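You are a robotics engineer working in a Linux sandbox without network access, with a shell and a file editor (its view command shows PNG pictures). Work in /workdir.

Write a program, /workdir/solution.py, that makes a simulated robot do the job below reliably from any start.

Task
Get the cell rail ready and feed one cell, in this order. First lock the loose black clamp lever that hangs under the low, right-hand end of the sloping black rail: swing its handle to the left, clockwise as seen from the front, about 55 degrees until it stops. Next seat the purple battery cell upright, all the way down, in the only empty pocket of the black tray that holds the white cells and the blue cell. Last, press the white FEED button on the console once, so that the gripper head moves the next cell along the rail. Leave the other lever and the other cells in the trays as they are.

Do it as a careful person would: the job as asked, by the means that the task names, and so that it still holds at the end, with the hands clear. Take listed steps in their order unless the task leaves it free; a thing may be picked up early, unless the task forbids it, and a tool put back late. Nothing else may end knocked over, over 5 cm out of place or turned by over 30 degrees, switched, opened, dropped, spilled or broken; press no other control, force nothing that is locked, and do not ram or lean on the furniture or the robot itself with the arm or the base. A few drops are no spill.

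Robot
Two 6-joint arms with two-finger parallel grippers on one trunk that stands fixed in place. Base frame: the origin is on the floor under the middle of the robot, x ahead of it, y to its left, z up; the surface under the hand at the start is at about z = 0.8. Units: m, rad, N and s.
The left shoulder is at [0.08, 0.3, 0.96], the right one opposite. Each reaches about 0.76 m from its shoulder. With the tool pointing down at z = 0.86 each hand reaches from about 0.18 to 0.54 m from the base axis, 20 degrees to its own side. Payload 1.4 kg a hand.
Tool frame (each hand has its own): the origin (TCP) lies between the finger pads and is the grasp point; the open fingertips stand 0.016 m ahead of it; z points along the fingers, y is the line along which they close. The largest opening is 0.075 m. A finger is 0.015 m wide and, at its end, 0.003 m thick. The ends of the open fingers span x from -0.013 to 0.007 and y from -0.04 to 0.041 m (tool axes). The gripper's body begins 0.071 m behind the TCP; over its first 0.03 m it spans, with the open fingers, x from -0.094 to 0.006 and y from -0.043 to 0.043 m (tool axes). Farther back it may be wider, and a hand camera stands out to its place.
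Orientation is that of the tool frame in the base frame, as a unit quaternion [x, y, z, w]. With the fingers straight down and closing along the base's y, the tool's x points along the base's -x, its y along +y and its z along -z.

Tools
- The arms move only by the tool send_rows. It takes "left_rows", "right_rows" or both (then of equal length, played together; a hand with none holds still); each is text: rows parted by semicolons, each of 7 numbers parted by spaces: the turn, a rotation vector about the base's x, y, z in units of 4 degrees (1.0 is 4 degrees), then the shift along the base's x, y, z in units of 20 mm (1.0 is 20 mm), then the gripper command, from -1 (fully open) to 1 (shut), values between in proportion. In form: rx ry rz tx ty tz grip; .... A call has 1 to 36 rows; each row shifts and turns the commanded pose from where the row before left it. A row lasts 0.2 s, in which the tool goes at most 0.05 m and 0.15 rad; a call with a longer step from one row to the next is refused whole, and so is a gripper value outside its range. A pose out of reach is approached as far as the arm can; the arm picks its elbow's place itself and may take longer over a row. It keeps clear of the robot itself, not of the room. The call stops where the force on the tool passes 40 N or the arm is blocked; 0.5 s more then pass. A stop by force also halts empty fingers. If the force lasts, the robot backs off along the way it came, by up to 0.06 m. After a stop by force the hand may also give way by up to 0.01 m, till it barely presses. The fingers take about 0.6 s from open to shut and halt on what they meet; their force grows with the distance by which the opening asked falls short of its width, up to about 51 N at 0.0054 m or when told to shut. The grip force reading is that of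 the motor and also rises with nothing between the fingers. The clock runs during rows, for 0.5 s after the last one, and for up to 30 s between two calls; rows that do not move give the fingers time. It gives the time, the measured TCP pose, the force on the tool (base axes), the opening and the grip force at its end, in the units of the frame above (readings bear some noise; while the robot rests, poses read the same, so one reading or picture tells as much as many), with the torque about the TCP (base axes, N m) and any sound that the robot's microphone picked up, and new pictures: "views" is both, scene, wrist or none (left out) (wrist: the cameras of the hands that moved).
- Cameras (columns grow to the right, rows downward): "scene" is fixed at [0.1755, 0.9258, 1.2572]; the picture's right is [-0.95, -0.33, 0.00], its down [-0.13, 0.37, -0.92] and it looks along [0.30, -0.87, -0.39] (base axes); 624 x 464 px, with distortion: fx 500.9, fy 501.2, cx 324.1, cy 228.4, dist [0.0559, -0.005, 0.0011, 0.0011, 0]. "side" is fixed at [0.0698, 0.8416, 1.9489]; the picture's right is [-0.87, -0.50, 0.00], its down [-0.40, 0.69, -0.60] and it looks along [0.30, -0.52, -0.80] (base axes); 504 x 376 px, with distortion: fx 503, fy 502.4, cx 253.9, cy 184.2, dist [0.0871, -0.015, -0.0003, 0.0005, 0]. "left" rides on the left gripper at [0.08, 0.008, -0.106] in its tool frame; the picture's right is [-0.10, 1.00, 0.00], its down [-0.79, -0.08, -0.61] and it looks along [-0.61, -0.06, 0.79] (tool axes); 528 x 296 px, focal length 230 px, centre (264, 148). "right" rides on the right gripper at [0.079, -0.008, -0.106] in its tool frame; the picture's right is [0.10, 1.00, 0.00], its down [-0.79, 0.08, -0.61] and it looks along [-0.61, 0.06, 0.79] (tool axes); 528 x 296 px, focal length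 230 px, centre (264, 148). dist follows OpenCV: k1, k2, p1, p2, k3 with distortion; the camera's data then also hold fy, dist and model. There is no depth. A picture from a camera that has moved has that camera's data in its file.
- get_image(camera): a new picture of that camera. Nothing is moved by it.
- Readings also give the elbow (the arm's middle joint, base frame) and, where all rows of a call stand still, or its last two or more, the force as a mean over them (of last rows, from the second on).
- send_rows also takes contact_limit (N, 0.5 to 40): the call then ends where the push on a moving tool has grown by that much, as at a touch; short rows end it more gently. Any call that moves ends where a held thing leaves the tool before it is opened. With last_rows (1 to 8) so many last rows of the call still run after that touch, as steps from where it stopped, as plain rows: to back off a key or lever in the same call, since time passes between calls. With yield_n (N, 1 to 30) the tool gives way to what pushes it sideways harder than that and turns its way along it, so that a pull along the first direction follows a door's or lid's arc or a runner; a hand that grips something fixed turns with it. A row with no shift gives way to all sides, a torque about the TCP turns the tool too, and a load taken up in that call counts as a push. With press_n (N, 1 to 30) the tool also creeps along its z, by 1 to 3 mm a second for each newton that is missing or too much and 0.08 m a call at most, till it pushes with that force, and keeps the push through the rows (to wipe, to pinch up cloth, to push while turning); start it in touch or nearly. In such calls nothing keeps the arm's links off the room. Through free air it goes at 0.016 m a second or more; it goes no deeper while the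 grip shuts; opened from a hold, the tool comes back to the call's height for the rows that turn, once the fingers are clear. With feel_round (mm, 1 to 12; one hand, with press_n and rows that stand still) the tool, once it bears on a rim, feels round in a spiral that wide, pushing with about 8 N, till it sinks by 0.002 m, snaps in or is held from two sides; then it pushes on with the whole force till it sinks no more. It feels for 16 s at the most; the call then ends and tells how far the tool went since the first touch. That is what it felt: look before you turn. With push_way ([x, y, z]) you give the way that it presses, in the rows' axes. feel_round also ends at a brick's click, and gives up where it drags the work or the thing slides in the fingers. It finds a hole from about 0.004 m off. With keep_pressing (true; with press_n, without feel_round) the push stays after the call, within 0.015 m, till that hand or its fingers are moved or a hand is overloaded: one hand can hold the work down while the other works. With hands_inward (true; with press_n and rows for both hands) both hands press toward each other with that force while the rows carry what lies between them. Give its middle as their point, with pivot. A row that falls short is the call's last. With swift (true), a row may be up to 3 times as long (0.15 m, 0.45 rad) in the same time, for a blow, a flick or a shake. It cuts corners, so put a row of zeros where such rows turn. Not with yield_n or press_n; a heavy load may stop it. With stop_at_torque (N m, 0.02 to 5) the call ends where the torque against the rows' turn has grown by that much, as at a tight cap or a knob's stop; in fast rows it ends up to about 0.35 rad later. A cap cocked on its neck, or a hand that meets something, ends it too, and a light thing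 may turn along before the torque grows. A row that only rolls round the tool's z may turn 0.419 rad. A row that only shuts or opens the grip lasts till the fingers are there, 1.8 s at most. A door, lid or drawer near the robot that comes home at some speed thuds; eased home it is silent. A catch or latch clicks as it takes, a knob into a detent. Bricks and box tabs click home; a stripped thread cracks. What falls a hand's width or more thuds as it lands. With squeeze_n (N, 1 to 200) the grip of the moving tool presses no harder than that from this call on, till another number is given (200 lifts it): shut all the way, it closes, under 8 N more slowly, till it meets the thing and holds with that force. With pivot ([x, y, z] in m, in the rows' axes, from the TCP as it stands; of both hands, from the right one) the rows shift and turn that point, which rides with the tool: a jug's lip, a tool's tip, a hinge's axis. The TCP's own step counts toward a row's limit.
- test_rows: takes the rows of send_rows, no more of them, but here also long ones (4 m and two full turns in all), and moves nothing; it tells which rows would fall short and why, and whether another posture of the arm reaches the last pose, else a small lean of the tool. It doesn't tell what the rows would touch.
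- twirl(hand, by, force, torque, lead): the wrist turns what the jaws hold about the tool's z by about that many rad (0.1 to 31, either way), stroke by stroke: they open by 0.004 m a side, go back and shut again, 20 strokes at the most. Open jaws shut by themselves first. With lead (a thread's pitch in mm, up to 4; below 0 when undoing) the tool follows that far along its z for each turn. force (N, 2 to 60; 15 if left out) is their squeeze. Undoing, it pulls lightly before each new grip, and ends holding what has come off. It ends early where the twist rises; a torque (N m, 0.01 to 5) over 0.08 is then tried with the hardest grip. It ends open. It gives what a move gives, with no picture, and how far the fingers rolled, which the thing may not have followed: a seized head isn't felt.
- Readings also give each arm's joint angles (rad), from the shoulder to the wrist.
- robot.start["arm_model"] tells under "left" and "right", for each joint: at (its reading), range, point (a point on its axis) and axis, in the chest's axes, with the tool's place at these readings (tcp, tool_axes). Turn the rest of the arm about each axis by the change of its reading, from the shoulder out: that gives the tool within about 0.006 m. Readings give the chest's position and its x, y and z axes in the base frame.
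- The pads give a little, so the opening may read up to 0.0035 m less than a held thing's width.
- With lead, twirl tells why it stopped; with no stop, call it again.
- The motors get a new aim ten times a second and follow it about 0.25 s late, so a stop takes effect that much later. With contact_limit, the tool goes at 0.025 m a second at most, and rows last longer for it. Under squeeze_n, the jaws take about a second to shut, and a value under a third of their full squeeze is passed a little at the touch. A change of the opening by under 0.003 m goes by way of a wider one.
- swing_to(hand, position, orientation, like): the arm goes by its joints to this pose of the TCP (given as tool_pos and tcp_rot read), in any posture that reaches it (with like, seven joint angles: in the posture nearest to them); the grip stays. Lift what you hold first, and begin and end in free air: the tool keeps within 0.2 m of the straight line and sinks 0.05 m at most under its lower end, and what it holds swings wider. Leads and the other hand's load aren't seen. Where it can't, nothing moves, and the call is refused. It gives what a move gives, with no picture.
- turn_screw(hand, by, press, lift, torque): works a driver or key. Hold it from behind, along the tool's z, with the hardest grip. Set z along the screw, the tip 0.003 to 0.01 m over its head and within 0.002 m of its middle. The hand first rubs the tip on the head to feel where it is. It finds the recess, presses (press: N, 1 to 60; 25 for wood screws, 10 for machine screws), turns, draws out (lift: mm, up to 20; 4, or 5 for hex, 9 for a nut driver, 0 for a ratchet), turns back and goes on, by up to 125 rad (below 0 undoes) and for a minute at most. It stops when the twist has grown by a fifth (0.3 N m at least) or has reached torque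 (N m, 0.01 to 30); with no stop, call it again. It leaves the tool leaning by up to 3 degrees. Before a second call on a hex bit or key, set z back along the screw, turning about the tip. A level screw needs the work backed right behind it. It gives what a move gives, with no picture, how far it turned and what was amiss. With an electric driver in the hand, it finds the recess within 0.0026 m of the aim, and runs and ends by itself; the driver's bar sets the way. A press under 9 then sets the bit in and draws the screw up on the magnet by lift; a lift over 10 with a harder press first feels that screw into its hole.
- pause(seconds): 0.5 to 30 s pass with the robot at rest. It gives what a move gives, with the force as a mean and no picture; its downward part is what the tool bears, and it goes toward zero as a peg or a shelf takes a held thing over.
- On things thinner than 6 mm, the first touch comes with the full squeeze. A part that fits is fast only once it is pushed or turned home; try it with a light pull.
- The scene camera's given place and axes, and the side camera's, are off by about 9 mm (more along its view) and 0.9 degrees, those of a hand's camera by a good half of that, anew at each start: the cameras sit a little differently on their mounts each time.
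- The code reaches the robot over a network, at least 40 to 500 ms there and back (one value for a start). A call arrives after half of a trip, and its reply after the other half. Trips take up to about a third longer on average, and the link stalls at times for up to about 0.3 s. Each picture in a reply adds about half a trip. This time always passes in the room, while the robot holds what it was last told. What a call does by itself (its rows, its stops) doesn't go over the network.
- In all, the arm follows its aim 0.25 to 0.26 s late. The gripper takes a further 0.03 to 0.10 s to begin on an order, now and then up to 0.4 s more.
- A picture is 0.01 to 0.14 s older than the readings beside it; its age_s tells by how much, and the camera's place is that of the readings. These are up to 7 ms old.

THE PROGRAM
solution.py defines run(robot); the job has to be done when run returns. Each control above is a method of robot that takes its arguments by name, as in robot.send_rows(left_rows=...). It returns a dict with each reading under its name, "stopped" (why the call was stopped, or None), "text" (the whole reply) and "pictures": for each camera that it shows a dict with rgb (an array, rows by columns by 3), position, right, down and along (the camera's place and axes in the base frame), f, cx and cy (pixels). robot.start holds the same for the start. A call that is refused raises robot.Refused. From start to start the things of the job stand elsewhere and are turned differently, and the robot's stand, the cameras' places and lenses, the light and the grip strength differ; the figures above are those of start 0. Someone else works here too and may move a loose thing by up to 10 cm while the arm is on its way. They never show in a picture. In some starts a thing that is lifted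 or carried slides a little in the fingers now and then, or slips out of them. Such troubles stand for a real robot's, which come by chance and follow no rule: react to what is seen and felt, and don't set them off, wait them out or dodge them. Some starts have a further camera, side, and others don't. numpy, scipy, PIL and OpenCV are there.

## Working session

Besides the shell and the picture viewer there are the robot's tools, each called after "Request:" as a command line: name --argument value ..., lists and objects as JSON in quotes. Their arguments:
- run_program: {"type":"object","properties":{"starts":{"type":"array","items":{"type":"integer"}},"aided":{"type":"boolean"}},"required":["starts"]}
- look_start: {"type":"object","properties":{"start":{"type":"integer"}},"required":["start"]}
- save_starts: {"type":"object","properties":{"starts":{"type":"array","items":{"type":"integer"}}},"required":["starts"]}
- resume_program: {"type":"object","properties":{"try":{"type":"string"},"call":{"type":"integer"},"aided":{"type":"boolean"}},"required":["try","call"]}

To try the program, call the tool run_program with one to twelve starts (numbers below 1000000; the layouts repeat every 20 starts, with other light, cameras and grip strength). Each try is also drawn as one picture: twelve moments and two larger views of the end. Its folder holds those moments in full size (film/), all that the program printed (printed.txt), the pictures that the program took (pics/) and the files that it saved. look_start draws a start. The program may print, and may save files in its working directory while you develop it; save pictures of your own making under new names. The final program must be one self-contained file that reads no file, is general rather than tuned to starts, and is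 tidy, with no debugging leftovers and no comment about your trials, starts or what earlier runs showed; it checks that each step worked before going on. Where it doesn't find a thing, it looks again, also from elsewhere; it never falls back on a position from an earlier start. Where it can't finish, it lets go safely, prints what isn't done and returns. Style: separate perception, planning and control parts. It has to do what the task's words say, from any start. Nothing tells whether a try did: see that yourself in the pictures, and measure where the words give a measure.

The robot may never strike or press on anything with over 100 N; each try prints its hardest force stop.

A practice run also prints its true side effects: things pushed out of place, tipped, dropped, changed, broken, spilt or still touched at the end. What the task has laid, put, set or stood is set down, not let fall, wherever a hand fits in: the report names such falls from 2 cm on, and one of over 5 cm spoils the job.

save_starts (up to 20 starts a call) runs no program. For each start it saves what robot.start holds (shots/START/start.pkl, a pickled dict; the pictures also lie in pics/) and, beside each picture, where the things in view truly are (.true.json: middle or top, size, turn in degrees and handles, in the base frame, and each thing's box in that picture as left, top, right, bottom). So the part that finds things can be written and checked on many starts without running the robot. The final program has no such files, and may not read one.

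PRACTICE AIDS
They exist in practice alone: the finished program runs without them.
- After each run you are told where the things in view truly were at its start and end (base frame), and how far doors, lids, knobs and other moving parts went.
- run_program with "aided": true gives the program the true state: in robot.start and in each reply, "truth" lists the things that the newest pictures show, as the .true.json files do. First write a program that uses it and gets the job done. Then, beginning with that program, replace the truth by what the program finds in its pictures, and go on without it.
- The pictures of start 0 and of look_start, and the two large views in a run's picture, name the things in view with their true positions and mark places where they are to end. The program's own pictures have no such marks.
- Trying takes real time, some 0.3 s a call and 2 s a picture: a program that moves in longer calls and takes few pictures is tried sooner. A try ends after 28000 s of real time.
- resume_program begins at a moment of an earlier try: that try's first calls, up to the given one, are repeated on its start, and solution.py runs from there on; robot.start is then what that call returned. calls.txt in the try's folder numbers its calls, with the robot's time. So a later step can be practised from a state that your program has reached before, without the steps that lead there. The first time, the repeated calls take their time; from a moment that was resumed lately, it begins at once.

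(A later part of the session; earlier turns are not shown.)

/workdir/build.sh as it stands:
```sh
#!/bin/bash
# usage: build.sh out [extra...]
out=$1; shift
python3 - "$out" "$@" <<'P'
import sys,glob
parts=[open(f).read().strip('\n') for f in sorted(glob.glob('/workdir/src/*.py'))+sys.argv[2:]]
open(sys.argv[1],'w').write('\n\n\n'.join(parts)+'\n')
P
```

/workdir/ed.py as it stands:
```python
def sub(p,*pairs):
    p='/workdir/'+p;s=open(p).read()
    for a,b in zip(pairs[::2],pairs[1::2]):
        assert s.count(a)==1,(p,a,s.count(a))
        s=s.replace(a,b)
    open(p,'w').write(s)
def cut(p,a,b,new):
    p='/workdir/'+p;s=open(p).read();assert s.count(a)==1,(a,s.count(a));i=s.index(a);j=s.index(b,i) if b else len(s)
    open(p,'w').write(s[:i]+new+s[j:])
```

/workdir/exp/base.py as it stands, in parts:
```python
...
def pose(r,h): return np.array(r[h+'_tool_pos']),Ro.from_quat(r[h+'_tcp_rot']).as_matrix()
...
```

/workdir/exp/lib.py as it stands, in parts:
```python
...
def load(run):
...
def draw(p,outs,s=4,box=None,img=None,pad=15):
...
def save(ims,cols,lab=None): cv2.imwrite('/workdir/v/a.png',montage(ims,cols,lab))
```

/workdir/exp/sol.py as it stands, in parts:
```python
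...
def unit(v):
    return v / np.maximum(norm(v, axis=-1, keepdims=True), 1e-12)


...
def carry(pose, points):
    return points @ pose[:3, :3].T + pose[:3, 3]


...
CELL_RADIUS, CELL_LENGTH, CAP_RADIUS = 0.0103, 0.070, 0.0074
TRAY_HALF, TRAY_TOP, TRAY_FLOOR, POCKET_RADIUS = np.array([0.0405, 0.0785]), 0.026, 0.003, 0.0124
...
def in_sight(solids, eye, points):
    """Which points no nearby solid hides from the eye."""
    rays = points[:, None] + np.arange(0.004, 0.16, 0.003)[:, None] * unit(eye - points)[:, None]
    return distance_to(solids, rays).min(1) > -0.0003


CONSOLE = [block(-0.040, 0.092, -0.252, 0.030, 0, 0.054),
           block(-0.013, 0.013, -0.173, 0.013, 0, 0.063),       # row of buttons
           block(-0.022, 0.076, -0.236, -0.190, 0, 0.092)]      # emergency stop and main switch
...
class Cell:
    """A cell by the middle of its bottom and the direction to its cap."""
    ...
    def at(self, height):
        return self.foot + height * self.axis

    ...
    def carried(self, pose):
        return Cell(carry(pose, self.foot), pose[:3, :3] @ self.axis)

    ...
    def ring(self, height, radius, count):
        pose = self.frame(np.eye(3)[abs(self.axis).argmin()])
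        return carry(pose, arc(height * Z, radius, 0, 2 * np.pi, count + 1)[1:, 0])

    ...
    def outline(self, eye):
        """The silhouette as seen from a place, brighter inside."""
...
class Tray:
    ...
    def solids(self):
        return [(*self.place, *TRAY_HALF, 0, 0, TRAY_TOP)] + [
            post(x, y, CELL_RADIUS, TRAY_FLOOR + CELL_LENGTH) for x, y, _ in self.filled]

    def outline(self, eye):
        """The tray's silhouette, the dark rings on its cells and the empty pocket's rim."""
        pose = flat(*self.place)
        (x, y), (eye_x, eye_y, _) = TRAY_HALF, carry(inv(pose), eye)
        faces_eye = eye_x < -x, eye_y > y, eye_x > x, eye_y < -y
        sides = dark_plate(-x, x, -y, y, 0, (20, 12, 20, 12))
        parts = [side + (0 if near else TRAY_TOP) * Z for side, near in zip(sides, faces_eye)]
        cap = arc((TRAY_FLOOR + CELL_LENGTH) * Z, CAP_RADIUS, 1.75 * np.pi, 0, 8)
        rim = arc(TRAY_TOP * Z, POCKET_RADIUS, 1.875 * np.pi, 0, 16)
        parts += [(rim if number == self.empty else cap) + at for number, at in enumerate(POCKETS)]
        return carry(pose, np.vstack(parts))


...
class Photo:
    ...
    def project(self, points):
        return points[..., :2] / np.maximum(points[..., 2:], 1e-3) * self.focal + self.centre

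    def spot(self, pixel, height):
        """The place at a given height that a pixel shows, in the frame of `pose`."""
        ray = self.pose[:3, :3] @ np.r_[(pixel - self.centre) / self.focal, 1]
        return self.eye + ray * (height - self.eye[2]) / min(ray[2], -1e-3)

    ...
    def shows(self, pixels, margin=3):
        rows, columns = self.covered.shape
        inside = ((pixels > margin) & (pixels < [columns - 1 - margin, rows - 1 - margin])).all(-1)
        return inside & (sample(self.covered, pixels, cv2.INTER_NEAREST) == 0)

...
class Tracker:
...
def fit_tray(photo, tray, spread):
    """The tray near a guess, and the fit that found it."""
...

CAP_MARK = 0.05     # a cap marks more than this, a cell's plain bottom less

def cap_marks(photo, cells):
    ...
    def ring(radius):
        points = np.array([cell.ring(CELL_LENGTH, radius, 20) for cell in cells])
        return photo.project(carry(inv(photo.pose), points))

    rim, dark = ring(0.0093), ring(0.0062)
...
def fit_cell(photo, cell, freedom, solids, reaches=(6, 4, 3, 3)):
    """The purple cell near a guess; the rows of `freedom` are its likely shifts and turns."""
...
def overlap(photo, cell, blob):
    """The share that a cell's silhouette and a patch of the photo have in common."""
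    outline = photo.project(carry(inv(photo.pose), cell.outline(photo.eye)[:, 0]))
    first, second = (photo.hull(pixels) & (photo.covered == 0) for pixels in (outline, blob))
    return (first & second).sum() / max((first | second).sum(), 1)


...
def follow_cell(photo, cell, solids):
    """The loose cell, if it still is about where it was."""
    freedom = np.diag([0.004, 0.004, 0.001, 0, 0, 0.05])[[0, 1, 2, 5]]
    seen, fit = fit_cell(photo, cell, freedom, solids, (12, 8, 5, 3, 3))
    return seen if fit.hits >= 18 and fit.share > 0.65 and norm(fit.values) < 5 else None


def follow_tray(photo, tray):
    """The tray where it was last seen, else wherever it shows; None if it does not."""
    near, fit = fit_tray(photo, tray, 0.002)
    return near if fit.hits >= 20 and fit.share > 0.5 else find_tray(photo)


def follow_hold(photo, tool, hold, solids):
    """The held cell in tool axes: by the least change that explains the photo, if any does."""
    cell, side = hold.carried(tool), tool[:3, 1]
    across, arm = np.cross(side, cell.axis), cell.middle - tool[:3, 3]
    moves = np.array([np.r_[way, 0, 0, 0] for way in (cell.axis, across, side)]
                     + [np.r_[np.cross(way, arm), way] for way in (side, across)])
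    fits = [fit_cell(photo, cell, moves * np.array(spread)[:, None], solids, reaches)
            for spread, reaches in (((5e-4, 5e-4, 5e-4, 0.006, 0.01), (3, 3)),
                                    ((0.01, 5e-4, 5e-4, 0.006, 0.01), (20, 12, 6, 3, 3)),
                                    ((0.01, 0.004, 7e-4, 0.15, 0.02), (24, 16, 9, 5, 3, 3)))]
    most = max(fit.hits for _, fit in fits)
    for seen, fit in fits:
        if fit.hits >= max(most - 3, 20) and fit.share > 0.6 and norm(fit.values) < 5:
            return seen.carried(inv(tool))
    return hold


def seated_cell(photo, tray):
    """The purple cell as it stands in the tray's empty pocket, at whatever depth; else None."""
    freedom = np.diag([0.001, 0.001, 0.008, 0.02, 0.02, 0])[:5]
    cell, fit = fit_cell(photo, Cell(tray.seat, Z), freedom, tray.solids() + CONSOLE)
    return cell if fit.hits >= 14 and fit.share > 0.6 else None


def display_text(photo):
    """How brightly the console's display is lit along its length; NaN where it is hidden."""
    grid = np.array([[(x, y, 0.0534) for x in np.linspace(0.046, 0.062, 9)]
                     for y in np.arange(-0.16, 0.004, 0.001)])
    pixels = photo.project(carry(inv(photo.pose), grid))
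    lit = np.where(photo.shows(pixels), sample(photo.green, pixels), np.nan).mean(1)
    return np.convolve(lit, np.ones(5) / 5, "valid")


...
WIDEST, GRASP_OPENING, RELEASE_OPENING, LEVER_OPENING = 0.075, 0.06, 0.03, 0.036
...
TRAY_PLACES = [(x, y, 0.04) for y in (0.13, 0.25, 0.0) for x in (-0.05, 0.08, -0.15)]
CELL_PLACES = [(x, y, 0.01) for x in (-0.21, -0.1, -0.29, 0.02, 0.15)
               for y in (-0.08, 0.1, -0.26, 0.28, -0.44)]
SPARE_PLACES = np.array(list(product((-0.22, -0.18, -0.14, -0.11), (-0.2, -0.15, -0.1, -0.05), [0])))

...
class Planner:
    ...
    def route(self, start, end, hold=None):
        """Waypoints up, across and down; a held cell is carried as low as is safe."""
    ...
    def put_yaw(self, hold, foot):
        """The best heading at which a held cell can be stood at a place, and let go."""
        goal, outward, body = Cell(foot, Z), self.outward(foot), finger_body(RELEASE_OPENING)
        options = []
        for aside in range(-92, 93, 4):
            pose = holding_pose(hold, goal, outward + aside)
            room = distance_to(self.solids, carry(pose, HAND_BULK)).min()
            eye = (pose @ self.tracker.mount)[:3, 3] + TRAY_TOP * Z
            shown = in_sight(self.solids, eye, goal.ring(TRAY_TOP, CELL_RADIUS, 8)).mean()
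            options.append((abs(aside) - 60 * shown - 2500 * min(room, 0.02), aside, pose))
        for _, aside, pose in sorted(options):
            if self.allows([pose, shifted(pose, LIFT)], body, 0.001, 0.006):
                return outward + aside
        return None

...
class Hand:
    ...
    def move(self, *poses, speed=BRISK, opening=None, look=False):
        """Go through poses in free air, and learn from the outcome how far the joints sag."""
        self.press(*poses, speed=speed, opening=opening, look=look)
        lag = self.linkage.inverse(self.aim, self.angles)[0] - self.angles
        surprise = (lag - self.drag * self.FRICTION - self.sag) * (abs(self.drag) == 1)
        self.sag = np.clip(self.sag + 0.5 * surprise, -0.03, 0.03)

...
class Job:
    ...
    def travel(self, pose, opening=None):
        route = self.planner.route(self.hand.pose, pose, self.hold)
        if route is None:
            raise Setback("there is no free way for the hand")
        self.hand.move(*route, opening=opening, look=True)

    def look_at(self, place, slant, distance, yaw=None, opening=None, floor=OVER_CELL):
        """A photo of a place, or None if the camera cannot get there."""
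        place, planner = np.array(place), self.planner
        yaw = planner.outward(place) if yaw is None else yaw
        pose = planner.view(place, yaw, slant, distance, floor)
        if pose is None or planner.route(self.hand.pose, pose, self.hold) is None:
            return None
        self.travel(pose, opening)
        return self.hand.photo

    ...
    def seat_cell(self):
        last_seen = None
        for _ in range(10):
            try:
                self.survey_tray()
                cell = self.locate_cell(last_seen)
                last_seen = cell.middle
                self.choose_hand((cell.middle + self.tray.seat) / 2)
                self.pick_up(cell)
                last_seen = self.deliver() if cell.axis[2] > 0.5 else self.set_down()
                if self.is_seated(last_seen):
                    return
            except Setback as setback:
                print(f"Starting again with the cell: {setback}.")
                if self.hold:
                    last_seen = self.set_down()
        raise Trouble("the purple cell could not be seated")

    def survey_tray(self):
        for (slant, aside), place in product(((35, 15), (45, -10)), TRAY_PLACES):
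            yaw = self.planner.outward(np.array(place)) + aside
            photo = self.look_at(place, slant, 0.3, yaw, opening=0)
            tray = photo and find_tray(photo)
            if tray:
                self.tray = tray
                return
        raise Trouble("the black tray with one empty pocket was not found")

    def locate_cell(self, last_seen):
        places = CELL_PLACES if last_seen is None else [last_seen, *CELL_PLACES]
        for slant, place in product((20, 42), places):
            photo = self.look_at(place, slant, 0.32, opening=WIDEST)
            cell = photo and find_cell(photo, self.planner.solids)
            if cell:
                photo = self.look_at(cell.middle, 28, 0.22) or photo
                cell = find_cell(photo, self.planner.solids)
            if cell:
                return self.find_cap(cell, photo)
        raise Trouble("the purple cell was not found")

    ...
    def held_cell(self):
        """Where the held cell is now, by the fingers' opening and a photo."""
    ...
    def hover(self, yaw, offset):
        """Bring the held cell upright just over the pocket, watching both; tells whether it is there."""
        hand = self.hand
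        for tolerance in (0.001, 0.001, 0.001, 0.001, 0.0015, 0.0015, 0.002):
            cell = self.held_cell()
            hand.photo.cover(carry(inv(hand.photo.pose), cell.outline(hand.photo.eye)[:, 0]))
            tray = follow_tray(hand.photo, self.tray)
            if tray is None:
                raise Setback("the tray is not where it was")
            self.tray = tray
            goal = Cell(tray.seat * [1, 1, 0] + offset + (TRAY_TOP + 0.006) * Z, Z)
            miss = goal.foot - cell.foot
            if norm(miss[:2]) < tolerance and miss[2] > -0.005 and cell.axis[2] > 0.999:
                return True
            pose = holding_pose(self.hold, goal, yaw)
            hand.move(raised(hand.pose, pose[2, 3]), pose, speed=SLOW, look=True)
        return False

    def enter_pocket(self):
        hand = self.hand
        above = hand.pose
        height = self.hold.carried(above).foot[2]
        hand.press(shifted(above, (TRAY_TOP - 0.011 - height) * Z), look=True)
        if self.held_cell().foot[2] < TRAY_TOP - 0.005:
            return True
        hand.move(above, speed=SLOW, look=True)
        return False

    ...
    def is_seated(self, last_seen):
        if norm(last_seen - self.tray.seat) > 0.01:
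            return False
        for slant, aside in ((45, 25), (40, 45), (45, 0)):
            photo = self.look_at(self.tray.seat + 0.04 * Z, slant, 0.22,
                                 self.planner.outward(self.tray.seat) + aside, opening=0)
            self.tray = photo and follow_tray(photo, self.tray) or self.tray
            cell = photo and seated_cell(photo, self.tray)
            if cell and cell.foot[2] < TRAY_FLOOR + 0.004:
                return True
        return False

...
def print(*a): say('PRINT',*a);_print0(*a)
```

View /workdir/v/a.png

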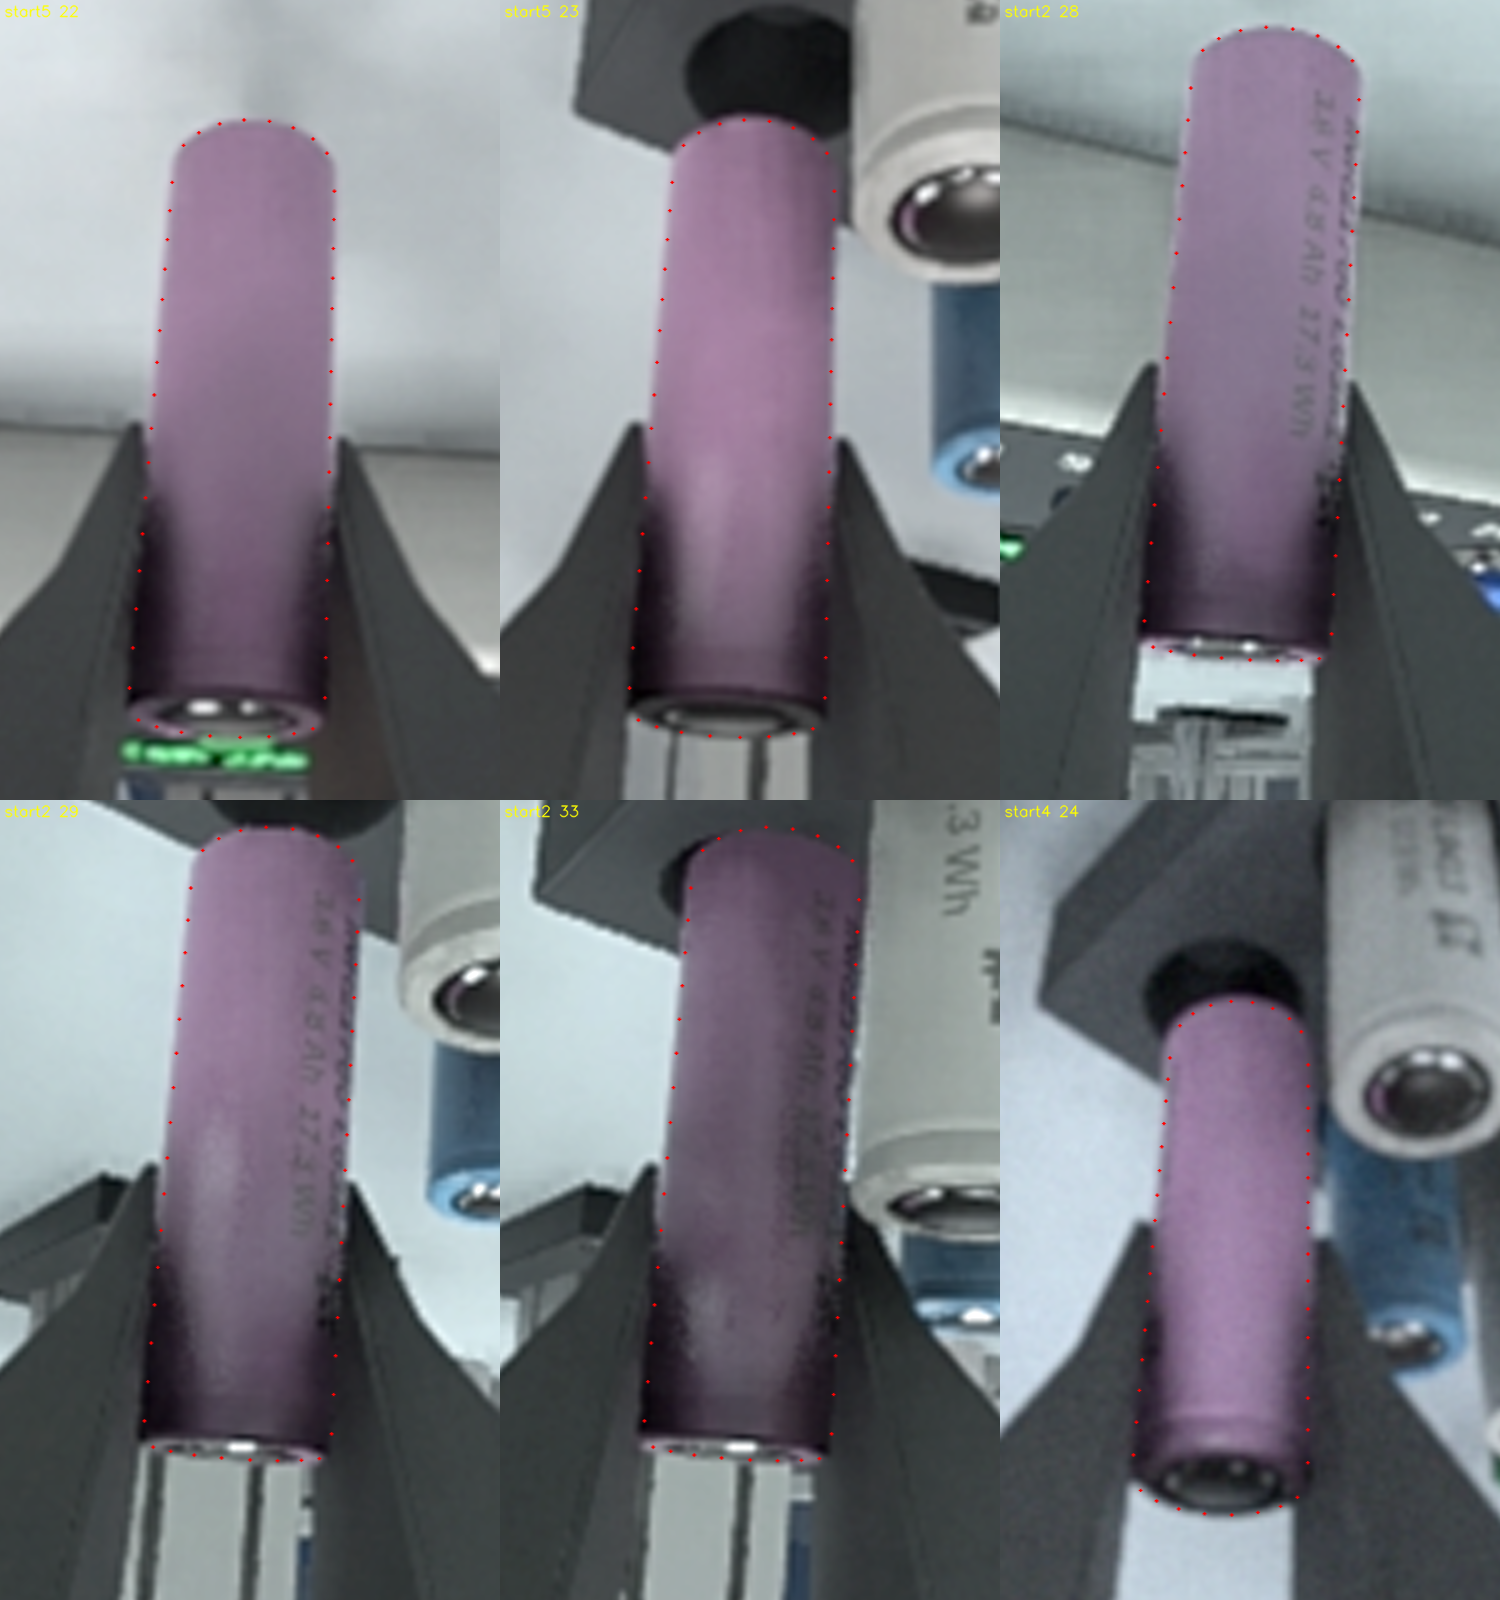

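```bash
cd /workdir && python3 - <<'P'
from ed import *
cut('src/d_things.py','def follow_hold','def seated_cell','''def follow_hold(photo, tool, hold, solids):
    """The held cell in tool axes. Where its foot has moved, it has slid down or else swung."""
    cell, side = hold.carried(tool), tool[:3, 1]
    foot = cell.outline(photo.eye)[-8:, 0]
    if (in_sight(solids, photo.eye, foot) & photo.shows(photo.pixels(foot))).sum() < 4:
        return hold
    swing, cant = (np.r_[np.cross(way, cell.middle - tool[:3, 3]), way]
                   for way in (side, np.cross(side, cell.axis)))
    slide, shift = np.r_[cell.axis, 0, 0, 0], np.r_[side, 0, 0, 0]
    for change, reaches, limit in ((0.01 * slide, (24, 12, 6, 3, 3), 0.2),
                                   (0.4 * swing, (90, 50, 24, 12, 6, 3, 3), 5)):
        freedom = np.array([change, 0.0005 * shift, 0.01 * cant])
        seen, fit = fit_cell(photo, cell, freedom, solids, reaches)
        if fit.hits >= 14 and fit.share > 0.55 and fit.values[0] < limit:
            return seen.carried(inv(tool))
    return hold


''')
sub('src/c_photo.py','''    def spot(self''','''    def pixels(self, places):
        """Where places in the frame of `pose` show."""
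        return self.project(carry(inv(self.pose), places))

    def spot(self''')
sub('src/d_things.py','''        points = np.array([cell.ring(CELL_LENGTH, radius, 20) for cell in cells])
        return photo.project(carry(inv(photo.pose), points))
''','''        return photo.pixels(np.array([cell.ring(CELL_LENGTH, radius, 20) for cell in cells]))
''','photo.project(carry(inv(photo.pose), cell.outline(photo.eye)[:, 0]))','photo.pixels(cell.outline(photo.eye)[:, 0])',
'photo.project(carry(inv(photo.pose), grid))','photo.pixels(grid)',
'fit.hits >= 18 and fit.share > 0.65','fit.hits >= 16 and fit.share > 0.5',
'CAP_MARK = 0.05 ','CAP_MARK = 0.02 ')
sub('src/e_planning.py','''CELL_PLACES = [(x, y, 0.01) for x in (-0.21, -0.1, -0.29, 0.02, 0.15)
               for y in (-0.08, 0.1, -0.26, 0.28, -0.44)]
''','''CELL_PLACES = np.array(list(product((-0.29, -0.2, -0.09, 0.03, 0.15),
                                    (-0.42, -0.24, -0.06, 0.12, 0.3), [0.01])))
IN_FRONT = np.array([-0.18, -0.06, 0.01])
''')
sub('src/g_job.py','''        self.hand.move(*route, opening=opening, look=True)
''','''        if opening not in (None, self.hand.opening):
            self.hand.move(route.pop(0))
        self.hand.move(*route, opening=opening, look=True)
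''','yaw=None, opening=None, floor','yaw=None, floor','''        self.travel(pose, opening)
''','''        self.travel(pose, None if self.hold else GRASP_OPENING)
''','0.3, yaw, opening=0)','0.3, yaw)','0.32, opening=WIDEST)','0.32)','+ aside, opening=0)','+ aside)',
'''        places = CELL_PLACES if last_seen is None else [last_seen, *CELL_PLACES]
''','''        places = [last_seen, *sorted(CELL_PLACES, key=lambda place: norm(place - last_seen))]
''','        last_seen = None\n','        last_seen = IN_FRONT\n',
'''        if self.held_cell().foot[2] < TRAY_TOP - 0.005:
            return True
''','''        cell = self.held_cell()
        if cell.foot[2] < TRAY_TOP - 0.006:
            return True
        foot = hand.photo.spot(hand.photo.pixels(cell.foot), TRAY_TOP)
        grip = cell.at((hand.pose[:3, 3] - cell.foot) @ cell.axis)
        self.hold = Cell(foot, unit(grip - foot)).carried(inv(hand.pose))
''','TRAY_TOP - 0.011 - height','TRAY_TOP - 0.013 - height',
'''    def enter_pocket(self):
''','''    def enter_pocket(self):
        """Lower the cell into the pocket's mouth. If it lands on the rim, that tells how it hangs."""
''')
P
cd exp && cat > t13.py <<'P'
from lib import *
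P=load('012_start2');p=P[34]
t,f=fit_tray(p,p.tray,.002);print(f.hits,f.shown,t.place*1e3)
o=p.tray.outline(p.eye);k=(unit(p.eye-o[:,0])[:,2]>.3)&in_sight(p.tray.solids()+CONSOLE,p.eye,o[:,0])&p.shows(p.pixels(o[:,0]))
save([draw(p,[o[k]],s=3,box=[100,0,528,220])],1)
P
cd ..;./build.sh solution.py exp/log.py && ./build.sh exp/sol.py exp/log.py; cd exp; python3 t13.py
```

```text
30 45 [ 55.8 139.   -1.9]
```

View /workdir/v/a.png

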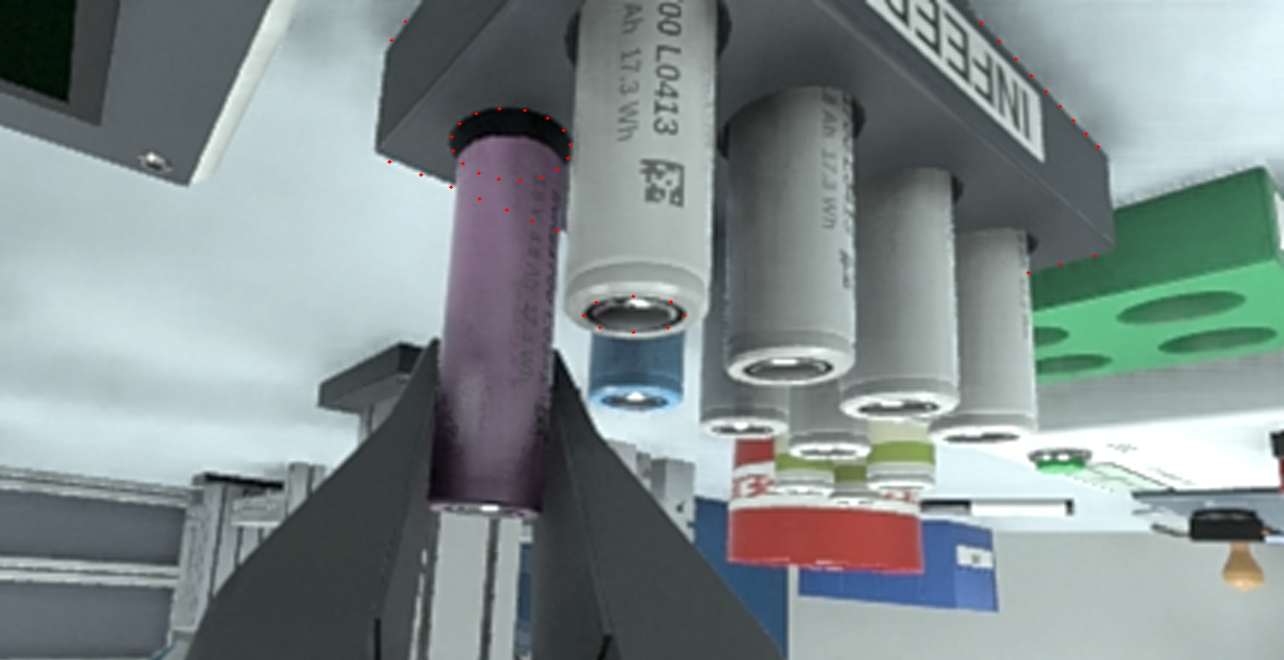

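```bash
cd /workdir && python3 - <<'P'
from ed import *
sub('src/b_shapes.py','(20, 12, 20, 12))','(30, 18, 30, 18))')
sub('src/d_things.py','near if fit.hits >= 20 and fit.share > 0.5 else','near if fit.hits >= 10 and fit.share > 0.45 else')
P
./build.sh solution.py exp/log.py && ./build.sh exp/sol.py exp/log.py
```

```text
(no output)
```

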